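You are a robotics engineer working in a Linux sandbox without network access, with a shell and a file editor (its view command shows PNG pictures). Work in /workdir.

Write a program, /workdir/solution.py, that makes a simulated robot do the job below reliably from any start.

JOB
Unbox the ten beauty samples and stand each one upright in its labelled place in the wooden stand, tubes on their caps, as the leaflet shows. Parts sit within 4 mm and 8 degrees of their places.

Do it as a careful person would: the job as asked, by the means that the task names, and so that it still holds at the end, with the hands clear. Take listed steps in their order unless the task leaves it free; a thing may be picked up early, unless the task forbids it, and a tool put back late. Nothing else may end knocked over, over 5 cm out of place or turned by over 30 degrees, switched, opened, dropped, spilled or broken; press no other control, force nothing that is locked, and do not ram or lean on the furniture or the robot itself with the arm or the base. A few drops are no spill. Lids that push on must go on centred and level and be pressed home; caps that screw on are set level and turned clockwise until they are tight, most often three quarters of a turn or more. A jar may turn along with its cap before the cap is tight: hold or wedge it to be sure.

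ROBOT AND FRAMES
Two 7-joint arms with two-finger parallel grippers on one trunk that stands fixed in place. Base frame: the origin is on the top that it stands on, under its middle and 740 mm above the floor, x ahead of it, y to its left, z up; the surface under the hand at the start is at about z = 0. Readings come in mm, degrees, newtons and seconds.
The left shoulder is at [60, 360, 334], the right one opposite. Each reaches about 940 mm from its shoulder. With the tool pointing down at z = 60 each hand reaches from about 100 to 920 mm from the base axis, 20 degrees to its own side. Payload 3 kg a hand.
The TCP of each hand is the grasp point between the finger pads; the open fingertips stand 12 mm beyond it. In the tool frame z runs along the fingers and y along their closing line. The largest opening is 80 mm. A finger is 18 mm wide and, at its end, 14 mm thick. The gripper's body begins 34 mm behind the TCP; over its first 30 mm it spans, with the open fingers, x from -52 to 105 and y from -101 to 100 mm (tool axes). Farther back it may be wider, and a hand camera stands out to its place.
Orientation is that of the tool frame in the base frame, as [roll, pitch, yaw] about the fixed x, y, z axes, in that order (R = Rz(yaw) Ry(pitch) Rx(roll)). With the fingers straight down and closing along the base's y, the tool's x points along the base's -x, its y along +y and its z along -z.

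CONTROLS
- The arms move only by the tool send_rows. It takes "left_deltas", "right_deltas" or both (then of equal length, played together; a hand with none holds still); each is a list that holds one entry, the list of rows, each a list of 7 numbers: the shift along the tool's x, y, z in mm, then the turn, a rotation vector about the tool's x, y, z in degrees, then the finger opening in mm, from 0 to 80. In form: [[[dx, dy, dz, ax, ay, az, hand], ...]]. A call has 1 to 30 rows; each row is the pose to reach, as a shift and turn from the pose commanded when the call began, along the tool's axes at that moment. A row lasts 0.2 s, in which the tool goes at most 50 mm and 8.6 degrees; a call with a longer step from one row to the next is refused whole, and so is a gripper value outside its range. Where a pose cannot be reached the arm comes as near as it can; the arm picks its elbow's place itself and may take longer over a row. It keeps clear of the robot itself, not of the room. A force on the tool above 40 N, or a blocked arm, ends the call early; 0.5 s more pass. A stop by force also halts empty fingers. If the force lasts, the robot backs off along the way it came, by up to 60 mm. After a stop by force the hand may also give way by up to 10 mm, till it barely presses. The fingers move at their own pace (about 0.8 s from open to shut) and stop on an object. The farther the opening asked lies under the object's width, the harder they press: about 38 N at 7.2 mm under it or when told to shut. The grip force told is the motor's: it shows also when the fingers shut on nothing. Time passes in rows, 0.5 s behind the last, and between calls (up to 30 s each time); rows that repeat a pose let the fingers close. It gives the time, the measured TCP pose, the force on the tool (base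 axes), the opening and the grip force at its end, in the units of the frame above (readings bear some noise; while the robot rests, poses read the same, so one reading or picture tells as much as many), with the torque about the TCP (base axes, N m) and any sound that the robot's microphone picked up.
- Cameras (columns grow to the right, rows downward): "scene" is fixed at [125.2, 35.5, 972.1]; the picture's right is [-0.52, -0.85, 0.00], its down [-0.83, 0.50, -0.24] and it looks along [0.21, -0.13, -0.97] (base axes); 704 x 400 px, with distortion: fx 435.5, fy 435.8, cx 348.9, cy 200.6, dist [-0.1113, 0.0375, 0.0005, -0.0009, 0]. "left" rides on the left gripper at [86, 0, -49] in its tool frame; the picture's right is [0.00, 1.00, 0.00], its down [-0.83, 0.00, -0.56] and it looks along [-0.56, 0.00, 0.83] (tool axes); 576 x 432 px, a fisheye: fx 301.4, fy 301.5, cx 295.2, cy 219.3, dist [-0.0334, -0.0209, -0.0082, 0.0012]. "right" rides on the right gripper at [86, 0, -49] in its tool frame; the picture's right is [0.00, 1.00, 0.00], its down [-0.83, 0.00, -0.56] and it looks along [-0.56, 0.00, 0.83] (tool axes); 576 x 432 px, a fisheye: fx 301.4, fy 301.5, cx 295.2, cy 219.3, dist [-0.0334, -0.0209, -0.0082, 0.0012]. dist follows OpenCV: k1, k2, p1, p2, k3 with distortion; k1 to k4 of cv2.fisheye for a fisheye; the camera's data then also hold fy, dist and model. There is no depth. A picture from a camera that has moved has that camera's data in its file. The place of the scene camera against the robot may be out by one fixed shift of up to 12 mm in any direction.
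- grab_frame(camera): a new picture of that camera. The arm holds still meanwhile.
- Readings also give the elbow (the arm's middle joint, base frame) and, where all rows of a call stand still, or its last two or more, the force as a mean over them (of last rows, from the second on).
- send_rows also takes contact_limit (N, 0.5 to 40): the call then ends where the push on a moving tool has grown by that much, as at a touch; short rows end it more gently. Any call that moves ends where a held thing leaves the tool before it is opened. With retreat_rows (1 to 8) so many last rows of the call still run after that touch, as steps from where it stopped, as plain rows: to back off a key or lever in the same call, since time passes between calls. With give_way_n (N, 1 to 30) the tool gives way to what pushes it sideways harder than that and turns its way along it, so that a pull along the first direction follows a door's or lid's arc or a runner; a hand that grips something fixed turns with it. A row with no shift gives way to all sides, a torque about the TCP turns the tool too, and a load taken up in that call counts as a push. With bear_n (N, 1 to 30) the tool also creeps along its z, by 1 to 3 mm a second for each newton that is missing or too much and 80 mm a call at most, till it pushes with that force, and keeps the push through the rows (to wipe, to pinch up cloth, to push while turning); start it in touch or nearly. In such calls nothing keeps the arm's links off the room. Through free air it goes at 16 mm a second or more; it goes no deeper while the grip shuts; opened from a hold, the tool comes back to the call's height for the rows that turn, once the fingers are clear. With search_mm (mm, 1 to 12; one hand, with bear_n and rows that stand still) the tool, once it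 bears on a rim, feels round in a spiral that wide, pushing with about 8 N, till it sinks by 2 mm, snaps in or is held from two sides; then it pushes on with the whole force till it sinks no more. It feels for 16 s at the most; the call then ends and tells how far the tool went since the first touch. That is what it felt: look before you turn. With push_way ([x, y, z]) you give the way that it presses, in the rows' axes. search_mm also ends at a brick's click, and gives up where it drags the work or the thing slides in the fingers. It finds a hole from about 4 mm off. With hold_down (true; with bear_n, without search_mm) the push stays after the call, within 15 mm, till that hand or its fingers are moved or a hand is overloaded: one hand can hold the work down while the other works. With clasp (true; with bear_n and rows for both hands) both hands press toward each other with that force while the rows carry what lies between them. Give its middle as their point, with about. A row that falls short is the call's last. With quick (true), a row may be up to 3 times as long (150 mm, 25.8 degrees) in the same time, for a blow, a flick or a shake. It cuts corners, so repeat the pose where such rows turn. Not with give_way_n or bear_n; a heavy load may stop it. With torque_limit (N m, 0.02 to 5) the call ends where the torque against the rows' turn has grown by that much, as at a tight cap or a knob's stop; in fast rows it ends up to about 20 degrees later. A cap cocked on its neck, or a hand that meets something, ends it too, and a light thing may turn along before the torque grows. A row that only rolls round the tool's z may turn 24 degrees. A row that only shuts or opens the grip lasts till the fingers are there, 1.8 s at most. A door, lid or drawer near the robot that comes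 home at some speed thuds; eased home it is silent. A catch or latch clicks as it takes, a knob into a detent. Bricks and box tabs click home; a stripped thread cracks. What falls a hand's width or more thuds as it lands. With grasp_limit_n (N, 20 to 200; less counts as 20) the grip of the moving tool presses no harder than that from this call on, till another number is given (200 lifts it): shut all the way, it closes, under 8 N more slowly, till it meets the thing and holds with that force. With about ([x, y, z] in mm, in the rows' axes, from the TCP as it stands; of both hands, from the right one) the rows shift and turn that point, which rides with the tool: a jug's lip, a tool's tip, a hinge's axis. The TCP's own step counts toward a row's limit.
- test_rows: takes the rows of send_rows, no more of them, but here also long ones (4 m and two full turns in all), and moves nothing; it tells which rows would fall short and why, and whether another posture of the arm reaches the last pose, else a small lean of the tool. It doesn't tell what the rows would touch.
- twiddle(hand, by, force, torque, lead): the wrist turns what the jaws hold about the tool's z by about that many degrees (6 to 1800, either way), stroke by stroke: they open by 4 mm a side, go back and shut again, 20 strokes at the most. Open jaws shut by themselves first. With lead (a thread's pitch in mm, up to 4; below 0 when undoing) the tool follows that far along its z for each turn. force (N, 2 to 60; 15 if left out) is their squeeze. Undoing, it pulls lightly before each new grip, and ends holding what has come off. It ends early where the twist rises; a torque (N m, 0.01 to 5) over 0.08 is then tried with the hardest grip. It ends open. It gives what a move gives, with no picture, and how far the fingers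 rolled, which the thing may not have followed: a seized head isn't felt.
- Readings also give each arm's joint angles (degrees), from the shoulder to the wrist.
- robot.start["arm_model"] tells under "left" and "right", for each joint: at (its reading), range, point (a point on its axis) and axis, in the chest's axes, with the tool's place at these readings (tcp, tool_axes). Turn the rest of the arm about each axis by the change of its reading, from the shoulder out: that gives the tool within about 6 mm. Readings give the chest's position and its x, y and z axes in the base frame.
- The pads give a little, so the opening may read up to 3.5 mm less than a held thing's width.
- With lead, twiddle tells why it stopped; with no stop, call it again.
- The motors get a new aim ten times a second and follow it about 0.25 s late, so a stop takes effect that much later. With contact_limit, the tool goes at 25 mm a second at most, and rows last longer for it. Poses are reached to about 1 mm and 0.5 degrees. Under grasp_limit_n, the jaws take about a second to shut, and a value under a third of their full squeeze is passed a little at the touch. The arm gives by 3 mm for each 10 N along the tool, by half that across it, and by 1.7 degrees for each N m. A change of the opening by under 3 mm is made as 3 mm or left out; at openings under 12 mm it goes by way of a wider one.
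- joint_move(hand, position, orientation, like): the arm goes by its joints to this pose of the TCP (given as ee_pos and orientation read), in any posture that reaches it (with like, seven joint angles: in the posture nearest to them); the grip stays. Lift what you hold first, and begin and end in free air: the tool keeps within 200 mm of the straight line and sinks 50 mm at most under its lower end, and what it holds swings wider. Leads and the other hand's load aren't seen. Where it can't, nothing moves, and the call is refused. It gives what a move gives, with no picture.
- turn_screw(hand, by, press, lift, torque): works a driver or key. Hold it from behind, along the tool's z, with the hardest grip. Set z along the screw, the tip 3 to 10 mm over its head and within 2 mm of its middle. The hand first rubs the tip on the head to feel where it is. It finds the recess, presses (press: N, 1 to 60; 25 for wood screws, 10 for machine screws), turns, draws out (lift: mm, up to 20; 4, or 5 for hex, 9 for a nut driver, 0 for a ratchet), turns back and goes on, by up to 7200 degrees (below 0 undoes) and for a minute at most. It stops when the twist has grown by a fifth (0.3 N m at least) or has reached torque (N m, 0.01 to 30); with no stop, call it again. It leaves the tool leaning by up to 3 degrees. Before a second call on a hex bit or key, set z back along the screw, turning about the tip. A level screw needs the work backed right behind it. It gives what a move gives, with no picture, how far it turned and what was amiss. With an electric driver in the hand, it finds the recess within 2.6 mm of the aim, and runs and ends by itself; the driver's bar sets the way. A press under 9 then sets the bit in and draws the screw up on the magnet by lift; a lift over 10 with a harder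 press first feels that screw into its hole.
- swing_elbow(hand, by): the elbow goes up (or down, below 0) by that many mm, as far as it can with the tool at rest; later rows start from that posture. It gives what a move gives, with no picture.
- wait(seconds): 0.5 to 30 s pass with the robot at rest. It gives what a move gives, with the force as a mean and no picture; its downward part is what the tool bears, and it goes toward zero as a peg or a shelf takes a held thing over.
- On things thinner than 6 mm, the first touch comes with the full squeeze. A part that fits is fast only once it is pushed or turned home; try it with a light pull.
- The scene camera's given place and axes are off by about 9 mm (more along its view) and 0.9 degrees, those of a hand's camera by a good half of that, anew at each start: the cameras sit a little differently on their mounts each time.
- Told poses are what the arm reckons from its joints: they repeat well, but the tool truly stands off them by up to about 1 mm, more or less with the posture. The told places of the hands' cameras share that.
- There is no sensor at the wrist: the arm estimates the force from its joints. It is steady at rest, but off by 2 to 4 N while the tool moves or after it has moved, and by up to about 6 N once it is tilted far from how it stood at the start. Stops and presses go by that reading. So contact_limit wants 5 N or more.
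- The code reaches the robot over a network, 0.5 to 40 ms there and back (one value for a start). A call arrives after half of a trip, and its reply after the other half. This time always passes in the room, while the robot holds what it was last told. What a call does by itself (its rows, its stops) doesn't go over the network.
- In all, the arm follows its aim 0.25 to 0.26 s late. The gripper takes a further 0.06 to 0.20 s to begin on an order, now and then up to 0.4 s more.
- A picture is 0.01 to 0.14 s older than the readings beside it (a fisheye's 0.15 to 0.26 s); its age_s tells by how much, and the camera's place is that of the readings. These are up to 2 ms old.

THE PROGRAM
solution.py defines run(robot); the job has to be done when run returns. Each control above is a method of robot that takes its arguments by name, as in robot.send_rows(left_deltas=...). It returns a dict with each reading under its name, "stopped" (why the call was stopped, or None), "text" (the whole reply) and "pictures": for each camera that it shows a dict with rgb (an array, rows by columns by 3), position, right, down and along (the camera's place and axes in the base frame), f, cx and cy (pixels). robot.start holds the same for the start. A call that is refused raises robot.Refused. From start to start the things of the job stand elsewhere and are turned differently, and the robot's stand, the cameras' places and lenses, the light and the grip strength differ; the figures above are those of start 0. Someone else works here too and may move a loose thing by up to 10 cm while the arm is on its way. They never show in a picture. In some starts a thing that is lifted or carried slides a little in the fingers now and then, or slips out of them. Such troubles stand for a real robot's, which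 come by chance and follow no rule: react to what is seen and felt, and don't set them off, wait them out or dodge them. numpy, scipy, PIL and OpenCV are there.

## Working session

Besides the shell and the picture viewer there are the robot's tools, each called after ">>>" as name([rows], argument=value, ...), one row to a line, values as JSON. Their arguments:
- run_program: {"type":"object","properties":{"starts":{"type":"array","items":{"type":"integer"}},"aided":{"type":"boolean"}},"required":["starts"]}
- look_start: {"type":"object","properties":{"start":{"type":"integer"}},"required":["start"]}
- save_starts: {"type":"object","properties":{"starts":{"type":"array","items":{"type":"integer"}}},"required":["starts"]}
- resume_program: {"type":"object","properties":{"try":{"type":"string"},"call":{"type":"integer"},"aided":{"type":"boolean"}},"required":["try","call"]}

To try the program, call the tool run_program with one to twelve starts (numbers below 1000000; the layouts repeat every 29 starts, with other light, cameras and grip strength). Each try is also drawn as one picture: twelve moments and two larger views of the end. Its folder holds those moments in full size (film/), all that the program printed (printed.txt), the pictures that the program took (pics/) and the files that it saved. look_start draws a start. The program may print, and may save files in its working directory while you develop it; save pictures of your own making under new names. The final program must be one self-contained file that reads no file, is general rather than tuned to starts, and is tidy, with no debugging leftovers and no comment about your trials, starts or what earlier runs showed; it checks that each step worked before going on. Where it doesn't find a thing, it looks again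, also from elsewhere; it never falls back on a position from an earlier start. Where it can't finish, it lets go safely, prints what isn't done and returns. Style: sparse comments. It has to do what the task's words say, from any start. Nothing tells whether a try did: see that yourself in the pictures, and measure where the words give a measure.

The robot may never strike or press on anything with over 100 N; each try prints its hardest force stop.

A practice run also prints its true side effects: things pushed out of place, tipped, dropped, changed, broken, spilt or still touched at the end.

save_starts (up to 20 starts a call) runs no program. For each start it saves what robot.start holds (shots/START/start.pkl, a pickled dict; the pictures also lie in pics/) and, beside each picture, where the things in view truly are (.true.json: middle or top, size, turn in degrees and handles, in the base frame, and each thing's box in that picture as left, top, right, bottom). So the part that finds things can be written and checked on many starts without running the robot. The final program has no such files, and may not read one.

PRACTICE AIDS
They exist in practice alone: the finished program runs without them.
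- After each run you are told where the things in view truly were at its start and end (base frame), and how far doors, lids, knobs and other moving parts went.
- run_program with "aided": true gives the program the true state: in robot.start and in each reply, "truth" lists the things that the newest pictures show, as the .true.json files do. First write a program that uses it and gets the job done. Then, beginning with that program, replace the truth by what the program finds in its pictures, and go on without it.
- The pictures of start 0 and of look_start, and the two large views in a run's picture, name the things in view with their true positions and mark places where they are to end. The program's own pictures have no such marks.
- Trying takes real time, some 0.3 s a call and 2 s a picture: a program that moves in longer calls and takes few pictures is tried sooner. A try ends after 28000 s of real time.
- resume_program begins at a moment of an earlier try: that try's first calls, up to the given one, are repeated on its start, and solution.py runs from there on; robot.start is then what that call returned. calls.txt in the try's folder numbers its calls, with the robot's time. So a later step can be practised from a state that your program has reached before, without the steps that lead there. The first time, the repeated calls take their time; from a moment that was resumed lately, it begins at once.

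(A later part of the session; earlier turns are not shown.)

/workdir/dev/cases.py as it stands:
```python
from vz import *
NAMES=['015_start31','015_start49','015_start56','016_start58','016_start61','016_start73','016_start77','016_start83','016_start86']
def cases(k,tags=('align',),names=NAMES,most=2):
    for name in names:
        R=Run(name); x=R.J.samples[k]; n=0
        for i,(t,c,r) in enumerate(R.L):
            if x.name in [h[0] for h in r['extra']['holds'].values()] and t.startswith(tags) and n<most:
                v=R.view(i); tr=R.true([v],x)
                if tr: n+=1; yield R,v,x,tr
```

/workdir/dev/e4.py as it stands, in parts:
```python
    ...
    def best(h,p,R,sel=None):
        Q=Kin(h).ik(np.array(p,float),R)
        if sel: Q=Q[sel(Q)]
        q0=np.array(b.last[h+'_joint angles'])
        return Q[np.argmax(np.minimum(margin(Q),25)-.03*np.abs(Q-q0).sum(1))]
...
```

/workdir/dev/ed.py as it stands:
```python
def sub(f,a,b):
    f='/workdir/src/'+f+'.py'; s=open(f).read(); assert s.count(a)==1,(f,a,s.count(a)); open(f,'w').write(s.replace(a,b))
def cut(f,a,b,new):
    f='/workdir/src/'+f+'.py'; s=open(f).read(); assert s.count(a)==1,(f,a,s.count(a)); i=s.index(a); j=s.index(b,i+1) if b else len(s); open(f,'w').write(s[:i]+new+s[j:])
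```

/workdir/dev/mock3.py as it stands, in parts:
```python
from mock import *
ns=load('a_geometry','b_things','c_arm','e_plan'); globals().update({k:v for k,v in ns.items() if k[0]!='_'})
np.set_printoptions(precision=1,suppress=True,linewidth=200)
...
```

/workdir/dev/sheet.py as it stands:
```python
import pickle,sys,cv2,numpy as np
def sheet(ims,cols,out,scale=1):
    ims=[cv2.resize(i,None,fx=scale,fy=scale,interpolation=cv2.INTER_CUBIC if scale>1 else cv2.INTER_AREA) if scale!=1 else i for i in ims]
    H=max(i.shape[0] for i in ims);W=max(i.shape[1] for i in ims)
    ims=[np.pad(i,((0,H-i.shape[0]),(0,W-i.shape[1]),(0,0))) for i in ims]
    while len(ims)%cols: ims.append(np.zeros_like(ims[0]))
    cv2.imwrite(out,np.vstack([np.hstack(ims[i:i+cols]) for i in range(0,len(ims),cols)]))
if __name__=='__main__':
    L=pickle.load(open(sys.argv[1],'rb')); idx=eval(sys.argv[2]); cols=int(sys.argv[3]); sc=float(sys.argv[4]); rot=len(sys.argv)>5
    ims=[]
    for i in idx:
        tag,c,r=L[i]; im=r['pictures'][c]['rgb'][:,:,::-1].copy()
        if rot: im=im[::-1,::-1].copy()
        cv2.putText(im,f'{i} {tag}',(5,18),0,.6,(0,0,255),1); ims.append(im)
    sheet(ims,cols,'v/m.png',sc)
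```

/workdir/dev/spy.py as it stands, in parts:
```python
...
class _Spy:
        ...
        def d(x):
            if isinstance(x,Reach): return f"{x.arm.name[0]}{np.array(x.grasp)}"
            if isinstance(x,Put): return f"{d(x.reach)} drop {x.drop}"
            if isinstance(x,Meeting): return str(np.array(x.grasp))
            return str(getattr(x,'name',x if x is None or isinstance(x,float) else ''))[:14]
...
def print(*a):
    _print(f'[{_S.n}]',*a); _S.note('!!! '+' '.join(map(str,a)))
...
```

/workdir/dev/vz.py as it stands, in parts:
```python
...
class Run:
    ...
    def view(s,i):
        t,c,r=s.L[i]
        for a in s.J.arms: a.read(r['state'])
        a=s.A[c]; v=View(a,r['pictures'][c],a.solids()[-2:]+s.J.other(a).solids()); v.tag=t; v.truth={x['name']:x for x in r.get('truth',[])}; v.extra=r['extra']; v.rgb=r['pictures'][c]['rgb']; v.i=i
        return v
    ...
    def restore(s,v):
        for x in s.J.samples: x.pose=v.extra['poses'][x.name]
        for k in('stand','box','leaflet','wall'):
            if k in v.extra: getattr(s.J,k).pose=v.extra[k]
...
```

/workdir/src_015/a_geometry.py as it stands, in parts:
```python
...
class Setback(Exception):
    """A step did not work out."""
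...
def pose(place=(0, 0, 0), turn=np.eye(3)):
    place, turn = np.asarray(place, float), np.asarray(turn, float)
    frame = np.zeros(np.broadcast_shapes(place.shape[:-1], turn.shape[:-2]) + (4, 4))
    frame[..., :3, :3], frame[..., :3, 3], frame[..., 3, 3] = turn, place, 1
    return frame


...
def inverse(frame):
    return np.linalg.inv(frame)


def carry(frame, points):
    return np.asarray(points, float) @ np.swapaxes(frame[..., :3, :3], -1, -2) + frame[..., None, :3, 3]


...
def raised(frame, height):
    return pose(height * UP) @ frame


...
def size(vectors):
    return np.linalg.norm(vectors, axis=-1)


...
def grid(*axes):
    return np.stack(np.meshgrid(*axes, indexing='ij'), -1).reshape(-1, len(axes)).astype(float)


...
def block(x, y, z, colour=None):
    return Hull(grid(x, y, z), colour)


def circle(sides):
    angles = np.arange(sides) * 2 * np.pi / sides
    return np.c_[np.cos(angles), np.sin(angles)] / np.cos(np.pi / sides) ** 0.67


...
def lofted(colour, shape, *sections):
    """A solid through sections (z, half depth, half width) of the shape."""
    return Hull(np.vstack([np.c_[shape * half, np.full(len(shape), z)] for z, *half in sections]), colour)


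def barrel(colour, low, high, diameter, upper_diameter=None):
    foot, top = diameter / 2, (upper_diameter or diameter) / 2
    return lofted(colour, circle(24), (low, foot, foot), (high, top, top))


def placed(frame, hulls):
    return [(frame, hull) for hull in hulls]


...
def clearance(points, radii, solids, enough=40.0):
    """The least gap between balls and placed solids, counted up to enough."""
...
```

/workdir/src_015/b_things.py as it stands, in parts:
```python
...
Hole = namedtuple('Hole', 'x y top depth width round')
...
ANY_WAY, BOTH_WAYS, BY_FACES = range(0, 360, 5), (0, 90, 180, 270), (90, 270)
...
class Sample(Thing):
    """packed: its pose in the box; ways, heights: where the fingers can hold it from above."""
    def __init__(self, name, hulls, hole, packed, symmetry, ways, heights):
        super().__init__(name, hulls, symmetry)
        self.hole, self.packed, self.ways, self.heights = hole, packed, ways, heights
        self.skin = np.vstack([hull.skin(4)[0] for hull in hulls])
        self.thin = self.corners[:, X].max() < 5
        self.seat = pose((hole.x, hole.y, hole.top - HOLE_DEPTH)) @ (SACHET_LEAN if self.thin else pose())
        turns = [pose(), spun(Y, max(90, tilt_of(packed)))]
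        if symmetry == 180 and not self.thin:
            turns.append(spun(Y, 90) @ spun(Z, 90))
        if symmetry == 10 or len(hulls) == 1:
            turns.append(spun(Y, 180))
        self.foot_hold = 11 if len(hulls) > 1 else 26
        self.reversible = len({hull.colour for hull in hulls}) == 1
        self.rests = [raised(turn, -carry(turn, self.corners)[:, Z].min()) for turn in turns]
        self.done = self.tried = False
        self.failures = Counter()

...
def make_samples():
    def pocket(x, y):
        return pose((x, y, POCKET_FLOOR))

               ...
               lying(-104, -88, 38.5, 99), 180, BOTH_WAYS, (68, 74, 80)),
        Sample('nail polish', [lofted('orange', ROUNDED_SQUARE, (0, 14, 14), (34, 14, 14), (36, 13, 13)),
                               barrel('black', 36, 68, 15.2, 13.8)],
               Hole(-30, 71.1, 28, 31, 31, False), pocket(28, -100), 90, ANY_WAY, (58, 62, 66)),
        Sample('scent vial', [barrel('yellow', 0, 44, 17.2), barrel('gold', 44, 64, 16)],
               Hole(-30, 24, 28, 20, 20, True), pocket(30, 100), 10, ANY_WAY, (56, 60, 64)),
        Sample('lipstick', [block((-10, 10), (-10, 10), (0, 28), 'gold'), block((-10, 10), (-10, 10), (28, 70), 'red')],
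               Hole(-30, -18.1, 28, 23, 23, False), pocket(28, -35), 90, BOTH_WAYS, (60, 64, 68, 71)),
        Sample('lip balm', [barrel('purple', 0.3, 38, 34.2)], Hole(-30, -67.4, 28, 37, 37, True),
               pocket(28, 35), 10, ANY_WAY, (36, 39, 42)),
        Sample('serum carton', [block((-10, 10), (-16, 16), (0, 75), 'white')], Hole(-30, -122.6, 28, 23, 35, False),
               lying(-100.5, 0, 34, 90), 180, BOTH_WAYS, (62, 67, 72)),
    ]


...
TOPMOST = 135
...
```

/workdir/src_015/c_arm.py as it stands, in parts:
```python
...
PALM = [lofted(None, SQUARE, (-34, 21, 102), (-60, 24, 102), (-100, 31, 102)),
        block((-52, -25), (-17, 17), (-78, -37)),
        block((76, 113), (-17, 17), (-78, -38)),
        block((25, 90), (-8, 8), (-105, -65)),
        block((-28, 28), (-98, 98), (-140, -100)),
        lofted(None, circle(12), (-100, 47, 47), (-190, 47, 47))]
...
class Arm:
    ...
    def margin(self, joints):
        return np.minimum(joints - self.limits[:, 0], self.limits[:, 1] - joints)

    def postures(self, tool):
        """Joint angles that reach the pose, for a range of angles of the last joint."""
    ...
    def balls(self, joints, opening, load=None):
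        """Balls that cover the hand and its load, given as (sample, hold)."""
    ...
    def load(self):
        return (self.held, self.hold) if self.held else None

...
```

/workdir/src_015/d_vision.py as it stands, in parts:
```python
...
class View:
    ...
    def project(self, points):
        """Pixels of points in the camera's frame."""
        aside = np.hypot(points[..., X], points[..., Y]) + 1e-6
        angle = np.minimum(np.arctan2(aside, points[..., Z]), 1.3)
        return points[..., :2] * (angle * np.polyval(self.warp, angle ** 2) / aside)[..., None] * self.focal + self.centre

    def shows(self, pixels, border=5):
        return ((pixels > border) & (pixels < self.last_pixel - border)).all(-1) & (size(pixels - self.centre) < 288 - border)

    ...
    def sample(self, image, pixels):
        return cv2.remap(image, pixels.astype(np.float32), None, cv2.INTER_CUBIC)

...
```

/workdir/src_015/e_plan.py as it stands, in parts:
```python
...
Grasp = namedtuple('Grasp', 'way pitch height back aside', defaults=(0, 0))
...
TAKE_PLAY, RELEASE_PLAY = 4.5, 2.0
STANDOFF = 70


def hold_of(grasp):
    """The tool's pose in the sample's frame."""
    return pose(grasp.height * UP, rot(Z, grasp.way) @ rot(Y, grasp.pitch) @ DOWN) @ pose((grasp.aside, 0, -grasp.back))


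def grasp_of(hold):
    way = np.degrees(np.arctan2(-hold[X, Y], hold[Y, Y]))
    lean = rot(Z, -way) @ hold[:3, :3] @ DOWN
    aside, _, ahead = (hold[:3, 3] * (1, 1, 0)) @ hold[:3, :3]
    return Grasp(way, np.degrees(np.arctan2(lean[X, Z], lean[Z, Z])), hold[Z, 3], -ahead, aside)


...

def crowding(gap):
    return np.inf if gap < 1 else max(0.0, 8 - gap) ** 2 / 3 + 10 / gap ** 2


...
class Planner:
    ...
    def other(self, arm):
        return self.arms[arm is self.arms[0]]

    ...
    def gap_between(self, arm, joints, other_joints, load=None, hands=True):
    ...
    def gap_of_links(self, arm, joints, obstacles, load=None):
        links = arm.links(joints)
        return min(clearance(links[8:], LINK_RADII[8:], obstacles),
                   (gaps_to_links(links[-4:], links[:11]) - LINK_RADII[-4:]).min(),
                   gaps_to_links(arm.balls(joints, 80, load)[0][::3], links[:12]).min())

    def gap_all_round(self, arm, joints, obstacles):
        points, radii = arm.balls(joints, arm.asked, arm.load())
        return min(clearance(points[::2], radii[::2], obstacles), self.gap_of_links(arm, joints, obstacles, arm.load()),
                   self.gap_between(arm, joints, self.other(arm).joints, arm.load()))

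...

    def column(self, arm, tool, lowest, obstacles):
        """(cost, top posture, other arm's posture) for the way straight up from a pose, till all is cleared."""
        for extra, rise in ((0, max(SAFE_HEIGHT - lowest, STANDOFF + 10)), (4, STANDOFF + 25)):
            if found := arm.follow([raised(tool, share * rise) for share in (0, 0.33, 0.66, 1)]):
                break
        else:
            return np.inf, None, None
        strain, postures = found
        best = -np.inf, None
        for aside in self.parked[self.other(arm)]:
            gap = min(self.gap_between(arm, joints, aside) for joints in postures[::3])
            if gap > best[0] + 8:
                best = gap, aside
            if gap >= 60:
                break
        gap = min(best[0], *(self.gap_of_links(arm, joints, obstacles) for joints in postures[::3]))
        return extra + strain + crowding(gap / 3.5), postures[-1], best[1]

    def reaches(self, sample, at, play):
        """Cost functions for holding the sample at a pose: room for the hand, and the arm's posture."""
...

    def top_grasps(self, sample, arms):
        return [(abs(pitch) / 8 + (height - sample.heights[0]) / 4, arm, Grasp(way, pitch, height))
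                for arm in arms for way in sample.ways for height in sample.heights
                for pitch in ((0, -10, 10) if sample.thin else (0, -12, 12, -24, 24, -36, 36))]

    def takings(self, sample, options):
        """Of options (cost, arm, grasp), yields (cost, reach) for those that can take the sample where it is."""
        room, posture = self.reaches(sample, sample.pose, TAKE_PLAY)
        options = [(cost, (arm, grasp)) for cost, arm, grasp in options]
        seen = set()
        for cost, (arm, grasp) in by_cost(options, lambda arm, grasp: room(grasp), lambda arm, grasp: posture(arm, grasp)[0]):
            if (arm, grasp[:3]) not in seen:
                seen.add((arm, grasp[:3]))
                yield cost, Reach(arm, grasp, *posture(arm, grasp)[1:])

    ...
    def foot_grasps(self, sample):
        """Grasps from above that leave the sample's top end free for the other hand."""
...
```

```bash
cd /workdir; dev/py - <<'EOF'
import cv2,numpy as np,glob
ims=[]
for n in (15,25,19,22,0,3):
    im=cv2.imread(glob.glob(f'shots/{n}/pics/*scene.png')[0]); cv2.putText(im,str(n),(5,25),0,.8,(0,0,255),2); ims.append(im)
cv2.imwrite('v/a.png',np.vstack([np.hstack(ims[i:i+2]) for i in (0,2,4)]))
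EOF
grep -h "==.*\(plan_take serum\|plan_meeting\|plan_put\)" runs/012_start15/trace.txt | tail -4;  grep -h "== plan\|!!!" runs/016_start77/trace.txt | tail -32 | cut -c1-110
```

```text
!!! no free way for the left arm
  == plan_put left -> l[359.5  11.6  63.3  -0.2   1. ] drop 0 0.0s
!!! the serum carton did not go in
!!! no place to set the serum carton down
!!! no place to set the serum carton down
!!! no place to set the serum carton down
!!! no place to set the serum carton down
  == plan_put left -> l[359.8  11.7  63.8  -0.2   0.9] drop 0 0.0s
!!! no free way for the left arm
  == plan_put left -> l[359.8  11.7  63.8  -0.2   0.9] drop 0 0.0s
!!! no free way for the left arm
  == plan_put left -> l[359.8  11.7  63.8  -0.2   0.9] drop 0 0.0s
!!! no free way for the left arm
  == plan_put left -> l[359.8  11.7  63.8  -0.2   0.9] drop 0 0.1s
!!! no free way for the left arm
  == plan_put left -> l[359.8  11.7  63.8  -0.2   0.9] drop 0 0.0s
!!! no free way for the left arm
  == plan_put left -> l[359.8  11.7  63.8  -0.2   0.9] drop 0 0.0s
!!! no free way for the left arm
  == plan_put left -> l[359.8  11.7  63.8  -0.2   0.9] drop 0 0.0s
!!! no free way for the left arm
  == plan_put left -> l[359.8  11.7  63.8  -0.2   0.9] drop 0 0.0s
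!!! no free way for the left arm
  == plan_put left -> l[359.8  11.7  63.8  -0.2   0.9] drop 0 0.0s
!!! no free way for the left arm
  == plan_put left -> l[359.8  11.7  63.8  -0.2   0.9] drop 0 0.0s
!!! no free way for the left arm
  == plan_put left -> l[359.8  11.7  63.8  -0.2   0.9] drop 0 0.0s
!!! no free way for the left arm
  == plan_put left -> l[359.8  11.7  63.8  -0.2   0.9] drop 0 0.0s
!!! All ten samples stand in their places.
!!! real 1272 cpu 340 pics 136 t 1451.5 refused 65
```

View /workdir/v/a.png

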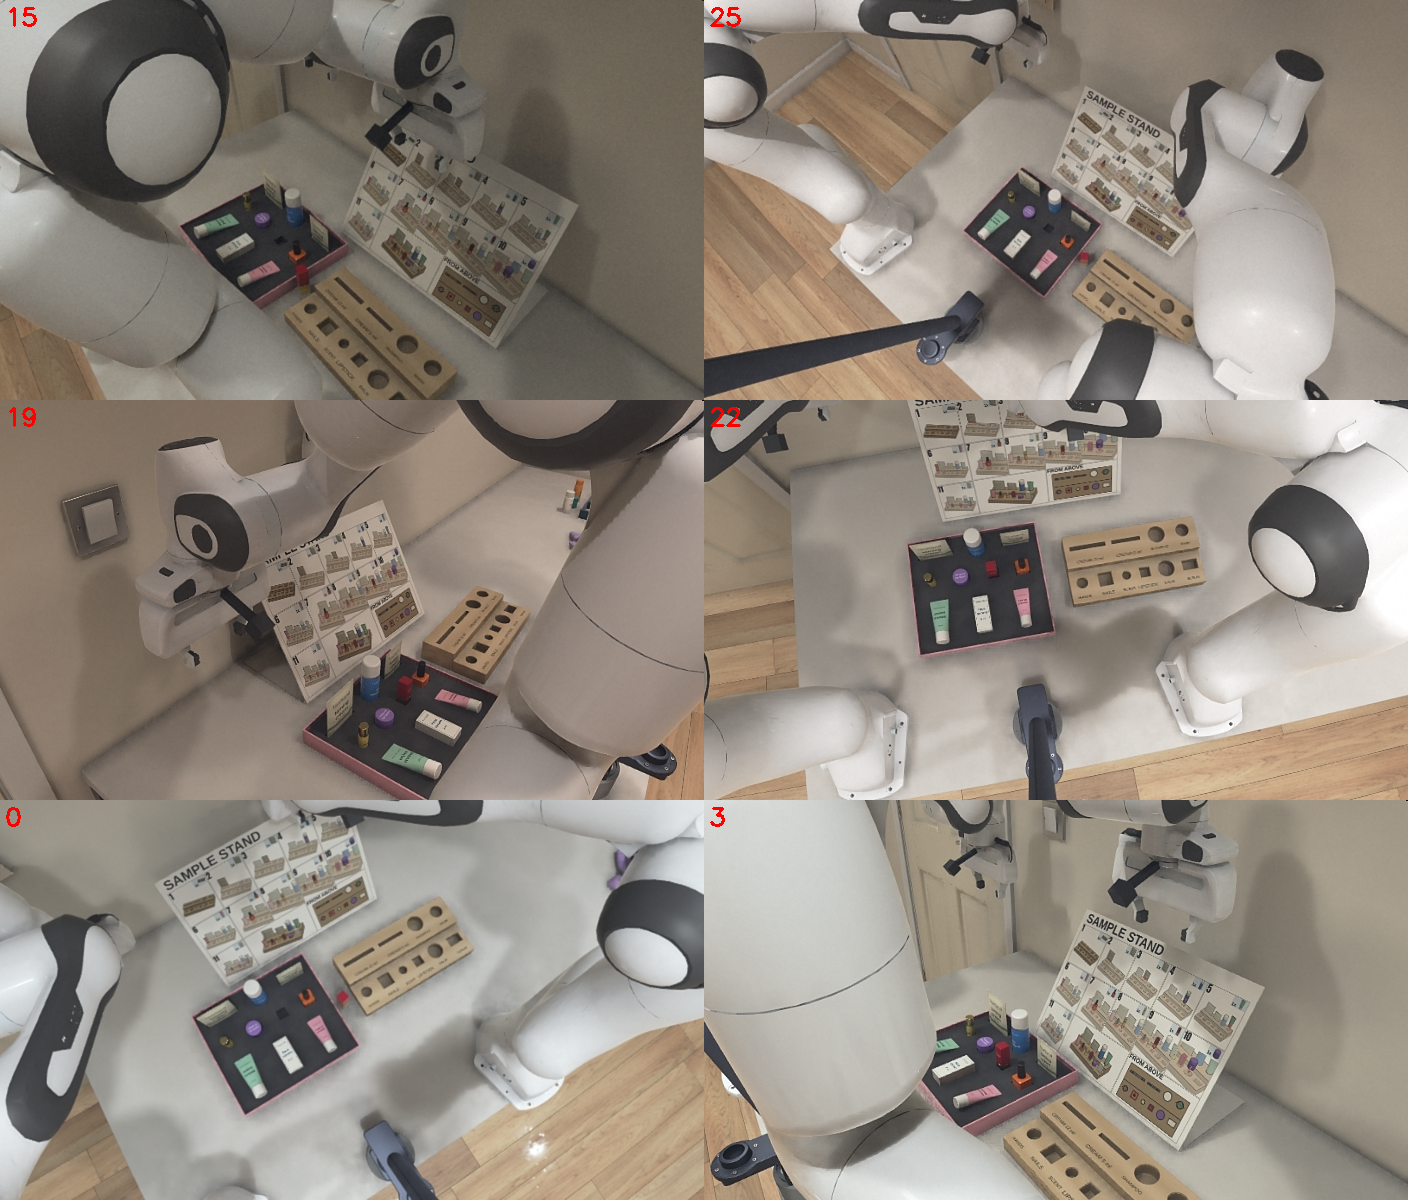

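```bash
cd /workdir; cat > dev/t17.py <<'EOF'
from vz import *
G=np.stack(np.meshgrid(np.arange(800,-100,-3.),np.arange(900,-1200,-3.),0,indexing='ij'),-1)[:,:,0]
ims=[]
for name in ['016_start83','016_start77','016_start73','016_start58','015_start49','015_start31']:
    R=Run(name); im=np.zeros(G.shape,np.uint8); best=np.full(G.shape[:2],9e9)
    for i in range(4):
        v=R.view(i); px=v.project(carry(inverse(v.camera),G)); ok=v.shows(px); d=size(px-v.centre); ok&=d<best; best[ok]=d[ok]
        im[ok]=cv2.remap(v.rgb[:,:,::-1].copy(),px.astype(np.float32),None,1)[ok]
    for y in range(-1100,900,100): cv2.putText(im,str(y//100),(int((900-y)/3)-4,12),0,.35,(0,0,255)); im[14:20,int((900-y)/3)]=(0,0,255)
    for x in range(0,800,100): cv2.putText(im,str(x//100),(2,int((800-x)/3)+4),0,.35,(0,0,255))
    ims.append(im)
cv2.imwrite('/workdir/v/a.png',np.vstack([np.hstack(ims[i:i+2]) for i in (0,2,4)]))
EOF
dev/py dev/t17.py
```

```text
(no output)
```

View /workdir/v/a.png

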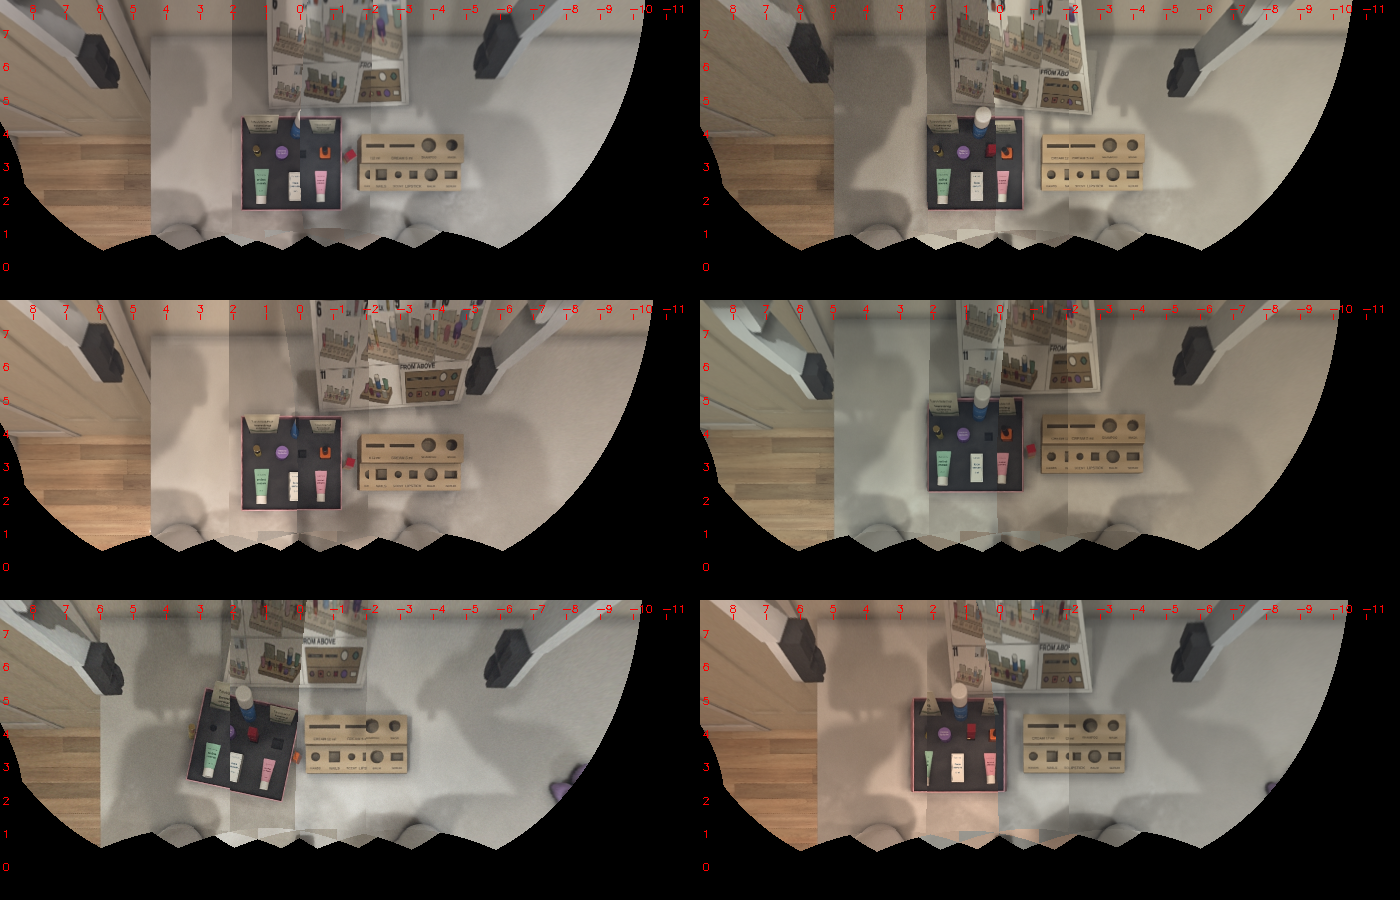

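```bash
cd /workdir; cat > dev/t18.py <<'EOF'
from cases import *
for name in NAMES:
    R=Run(name); out=[]; prev=None
    for i,(t,c,r) in enumerate(R.L):
        for a,(h,H) in r['extra']['holds'].items():
            if h=='serum carton' and (a,h)!=prev:
                g=grasp_of(H); out.append(f"{a[0]} way{g.way:.0f} p{g.pitch:.0f} h{g.height:.0f} op{r['state'][a+'_opening']} F{r['state'][a+'_grip_force']}"); prev=a,h
    print(name,out[:4])
R=Run('015_start49')
for n,nm,kw,st in R.calls[-14:]: print(n,nm,st['right_opening'],st['right_grip_force'],st['left_opening'],st['left_grip_force'])
EOF
dev/py dev/t18.py
```

```text
015_start31 ['r way-0 p-90 h26 op30.9 F33.0', 'l way-0 p0 h62 op30.7 F33.1']
015_start49 ['r way-0 p-90 h26 op30.8 F37.1', 'l way-0 p0 h62 op29.1 F37.4']
015_start56 ['r way-0 p-90 h26 op30.7 F34.3', 'l way-0 p0 h62 op30.9 F33.5']
016_start58 []
016_start61 ['r way-0 p-90 h26 op30.7 F31.5', 'l way-0 p0 h62 op29.8 F32.3']
016_start73 ['l way-0 p-100 h25 op30.6 F43.0', 'r way-90 p36 h72 op19.0 F43.2']
016_start77 ['r way-0 p-90 h26 op30.7 F34.0', 'l way-0 p12 h62 op29.4 F34.2']
016_start83 ['r way-0 p-90 h26 op30.7 F34.7']
016_start86 ['r way-0 p-90 h26 op30.8 F37.4', 'l way-0 p0 h62 op30.1 F37.3']
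403 joint_move 79.8 0.1 36.1 0.1
404 joint_move 79.8 0.1 36.1 0.0
405 joint_move 79.8 0.2 36.1 0.0
406 send_rows 79.8 0.0 36.1 0.1
408 joint_move 79.8 0.1 36.1 0.0
409 joint_move 79.8 0.1 36.1 0.1
410 joint_move 79.8 0.0 36.1 0.1
411 joint_move 79.8 0.0 36.1 0.0
412 send_rows 79.8 0.0 80.1 0.2
414 joint_move 79.8 0.0 80.1 0.1
415 joint_move 79.8 0.1 80.1 0.1
416 joint_move 79.8 0.1 80.1 0.1
417 send_rows 79.8 0.1 80.1 0.1
419 joint_move 79.8 0.1 80.1 0.1
```

```bash
cd /workdir; cat runs/01[56]_*/trace.txt | grep REFUSED | sed -e 's/.*\] //' -e 's/[0-9][0-9.]*/N/g' | sort | uniq -c | sort -rn | cut -c1-220; for r in runs/01[56]_*; do echo $r $(grep -c REFUSED $r/trace.txt) $(tail -1 $r/printed.txt); done; grep -n "REFUSED\|!!!\|== plan" runs/016_start77/trace.txt | sed -n '36,75p' | cut -c1-200 | sed 's/swing<//g; s/  */ /g' | uniq -f 6 | head -30
```

```text
     78 it found no way there; nothing moved
runs/015_start31 0 [410] real 434 cpu 98 pics 92 t 618.0 refused 0
runs/015_start49 0 [419] real 463 cpu 117 pics 95 t 660.0 refused 0
runs/015_start56 3 [404] real 443 cpu 105 pics 88 t 628.2 refused 3
runs/016_start58 1 [2897] real 2838 cpu 774 pics 793 t 4097.4 refused 1
runs/016_start61 3 [397] real 549 cpu 99 pics 90 t 615.6 refused 3
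runs/016_start73 2 [456] real 618 cpu 119 pics 97 t 745.8 refused 2
runs/016_start77 65 [744] real 1272 cpu 340 pics 136 t 1451.5 refused 65
runs/016_start83 1 [615] real 823 cpu 169 pics 135 t 995.2 refused 1
runs/016_start86 3 [556] real 801 cpu 164 pics 116 t 916.1 refused 3
750: == plan_put left -> l[359.4 12.2 60.9 -0.4 1.6] drop 0 0.1s
753:!!! no free way for the left arm
754: == plan_put left -> l[359.4 12.2 60.9 -0.4 1.6] drop 0 0.2s
757:!!! no free way for the left arm
758: == plan_put left -> l[359.4 12.2 60.9 -0.4 1.6] drop 0 0.0s
761:!!! no free way for the left arm
762: == plan_put left -> l[359.4 12.2 60.9 -0.4 1.6] drop 0 0.1s
765:!!! no free way for the left arm
766: == plan_put left -> l[359.4 12.2 60.9 -0.4 1.6] drop 0 0.0s
814: REFUSED travel<arrange<look<around<find right [-55. -20. 0. 135. 0. 65. -45.] it found no way there; nothing moved
817: REFUSED travel<arrange<look<around<find right [-41. -20. -1. 135. -0. 65. -45.] it found no way there; nothing moved
819: REFUSED travel<arrange<look<around<find right [-55. -20. 0. 135. 0. 65. -45.] it found no way there; nothing moved
820: REFUSED travel<arrange<look<around<find right [-44. -20. -4. 135. -2. 65. -44.] it found no way there; nothing moved
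822: REFUSED travel<arrange<look<around<find right [-55. -20. 0. 135. 0. 65. -45.] it found no way there; nothing moved
825: REFUSED travel<arrange<look<around<find right [-46. -18. 6. 134. 3. 67. -40.] it found no way there; nothing moved
827: REFUSED travel<arrange<look<around<find right [-55. -20. 0. 135. 0. 65. -45.] it found no way there; nothing moved
828: REFUSED travel<arrange<look<around<find right [-45. -19. -1. 135. 0. 66. -41.] it found no way there; nothing moved
830: REFUSED travel<arrange<look<around<find right [-55. -20. 0. 135. 0. 65. -45.] it found no way there; nothing moved
831: REFUSED travel<arrange<look<around<find right [-47. -20. -4. 135. -1. 66. -42.] it found no way there; nothing moved
833: REFUSED travel<arrange<look<around<find right [-55. -20. 0. 135. 0. 65. -45.] it found no way there; nothing moved
834: REFUSED travel<arrange<look<around<find right [-57. -23. -3. 133. -1. 65. -49.] it found no way there; nothing moved
835: REFUSED travel<arrange<look<around<find right [-47. -21. -8. 134. -2. 65. -44.] it found no way there; nothing moved
837: REFUSED travel<arrange<look<around<find right [-57. -23. -3. 133. -1. 65. -49.] it found no way there; nothing moved
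838: REFUSED travel<arrange<look<around<find right [-47. -23. -9. 133. -3. 66. -45.] it found no way there; nothing moved
840: REFUSED travel<arrange<look<around<find right [-57. -23. -3. 133. -1. 65. -49.] it found no way there; nothing moved
841: REFUSED travel<arrange<look<around<find right [-48. -23. -10. 133. -4. 66. -46.] it found no way there; nothing moved
843: REFUSED travel<arrange<look<around<find right [-57. -23. -3. 133. -1. 65. -49.] it found no way there; nothing moved
844: REFUSED travel<arrange<look<around<find right [-44. -31. -24. 141. -8. 68. -38.] it found no way there; nothing moved
846: REFUSED travel<arrange<look<around<find right [-55. -20. 0. 135. 0. 65. -45.] it found no way there; nothing moved
847: REFUSED travel<arrange<look<around<find right [-48. -26. -14. 138. -5. 66. -41.] it found no way there; nothing moved
```

```bash
cd /workdir; cp -r src src_ctx5; cat > dev/e6.py <<'EOF'
from ed import *
# models
sub('b_things',"""Sample('lip balm', [barrel('purple', 0.3, 38, 34.2)], Hole(-30, -67.4, 28, 37, 37, True),
               pocket(28, 35), 10, ANY_WAY, (36, 39, 42)),""",
"""Sample('lip balm', [lofted('purple', circle(24), (0, 16, 16), (1, 17, 17), (36.8, 17, 17), (38, 15.8, 15.8))],
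               Hole(-30, -67.4, 28, 37, 37, True), pocket(28, 35), 10, ANY_WAY, (36, 39, 42)),""")
sub('b_things',"block((-10, 10), (-16, 16), (0, 75), 'white')","block((-10, 10), (-15.6, 15.6), (0, 75), 'white')")
sub('b_things',"""        self.foot_hold = 11 if len(hulls) > 1 else 26
""","""        self.foot_hold = 11 if len(hulls) > 1 and not self.thin else 26
        self.soft = 'carton' in name or self.thin
""")
# planning
cut('e_plan','    def gap_all_round(','    def column(','''    def gaps_all_round(self, arm, joints, obstacles):
        """The room left round the hand, round the links, toward the other arm and above the table."""
        points, radii = arm.balls(joints, arm.asked, arm.load())
        return np.array([clearance(points[::2], radii[::2], obstacles), self.gap_of_links(arm, joints, obstacles, arm.load()),
                         self.gap_between(arm, joints, self.other(arm).joints, arm.load()), points[:, Z].min()])

    def route(self, arm, goal, direct=True):
        """Postures that lead to the goal by straight, free lines in joint space."""
        start, obstacles = arm.joints, self.obstacles()
        at_start, at_goal = (self.gaps_all_round(arm, end, obstacles) for end in (start, goal))
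        needed = np.min([WANTED_GAPS, at_start - 3, at_goal - 3], 0)
        if at_goal.min() < 2:
            raise Setback(f'no room for the {arm.name} arm')

        def free(first, second):
            count = int(abs(second - first)[:6].max() / 4 + abs(second - first)[6] / 12) + 3
            return all((self.gaps_all_round(arm, joints, obstacles) >= needed).all()
                       for joints in self.random.permutation(np.linspace(first, second, count)[1:]))

        if direct and free(start, goal):
            return [goal]
        trees = [[start]], [[goal]]
        for count in range(600):
            grown, facing = trees[count % 2], trees[1 - count % 2]
            via = start + self.random.uniform() * (goal - start) + self.random.normal(0, min(8 + count / 4, 45), 7)
            branch = min(grown, key=lambda path: size(path[-1] - via))
            via = branch[-1] + (via - branch[-1]) * min(1, self.random.uniform(30, 120) / size(via - branch[-1]))
            if arm.margin(via).min() > 8 and abs(via[4]) < 130 and free(branch[-1], via):
                grown.append(branch + [via])
                link = min(facing, key=lambda path: size(path[-1] - via))
                if free(via, link[-1]):
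                    path = (branch + [via] + link[::-1])[::-1 if count % 2 else 1]
                    for index in range(len(path) - 2, 0, -1):
                        if len(path) > 3 and free(path[index - 1], path[index + 1]):
                            del path[index]
                    return path[1:]
        raise Setback(f'no free way for the {arm.name} arm')

''')
sub('e_plan',"STANDOFF = 70\n","STANDOFF = 70\nWANTED_GAPS = (22, 22, 42, TOPMOST + 10)\n")
sub('e_plan',"""        gap = min(best[0], *(self.gap_of_links(arm, joints, obstacles) for joints in postures[::3]))
        return extra + strain + crowding(gap / 3.5), postures[-1], best[1]""",
"""        gap = min(best[0] - 20, *(self.gap_of_links(arm, joints, obstacles) for joints in postures[::3]))
        return extra + strain + crowding(gap / 3.5), postures[-1], best[1]""")
cut('e_plan','    def top_grasps(','    def takings(','''    def top_grasps(self, sample, arms):
        pitches = (0, -10, 10) if sample.thin else range(-72, 73, 12)
        return [(abs(pitch) / 8 + (height - sample.heights[0]) / 4, arm, Grasp(way, pitch, height))
                for arm in arms for way in sample.ways for height in sample.heights for pitch in pitches
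                if (abs(pitch) < 40 or way % 30 == 0) and palm_clears(sample, Grasp(way, pitch, height))]

''')
sub('e_plan',"def crowding(gap):","""@cache
def palm_clears(sample, grasp):
    return clearance(carry(inverse(hold_of(grasp)), sample.corners), 0, placed(pose(), PALM[:3]), 8) > 5 and clearance(
        carry(hold_of(grasp), grid((-21, 0, 21), (-20, 0, 20), [-34])), 0, placed(pose(), sample.hulls), 8) > 5


def crowding(gap):""")
EOF
dev/py dev/e6.py; cat > dev/t19.py <<'EOF'
from vz import *
R=Run('016_start83'); J=R.J
idx=[i for i,(t,c,r) in enumerate(R.L) if r['extra']['poses']['serum carton'] is not None and abs(r['extra']['poses']['serum carton'][1,3]+551)<60]
print(idx,len(R.L)); v=R.view(len(R.L)-1); R.restore(v); x=J.samples[9]; print(x.pose, x.last_pose, v.extra['last'][x.name])
for i in range(len(R.L)-14,len(R.L)): print(i,R.L[i][0],R.L[i][2]['extra']['poses'][x.name] is None)
if x.pose is None: x.pose=v.extra['last'][x.name]
room,posture=J.reaches(x,x.pose,4.5)
O=J.foot_grasps(x); print(len(O)); seen=set()
for c,a,g in sorted(O,key=lambda o:o[0]):
    if room(g)<np.inf and (a,g[:3]) not in seen:
        seen.add((a,g[:3])); tool=x.pose@hold_of(g); print(a.name,g,round(room(g),1),posture(a,g)[0],[len(a.postures(raised(tool,z))) for z in (0,50,100,160)])
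        if len(seen)>8: break
EOF
dev/py dev/t19.py
```

```text
[84, 87, 88, 89, 90, 93, 94, 95, 100, 101, 102, 103, 106, 107, 108, 109, 110, 111, 117, 118, 119, 120, 123, 124, 125, 126, 129, 130, 131, 132, 133, 134] 135
[[   0.12   -0.7    -0.71  348.81]
 [   0.09   -0.7     0.71 -577.17]
 [  -0.99   -0.15   -0.02    8.  ]
 [   0.      0.      0.      1.  ]] None [[  -0.     -0.71   -0.71  346.52]
 [   0.     -0.71    0.71 -576.52]
 [  -1.      0.      0.     10.  ]
 [   0.      0.      0.      1.  ]]
121 look<around<find True
122 look<around<find True
123 take False
124 sight<take False
125 take False
126 set_down False
127 look<around<find True
128 look<around<find True
129 look<check_all False
130 look<check_all False
131 look<check_all False
132 look<check_all False
133 look<check_all False
134 look<check_all False
468
```

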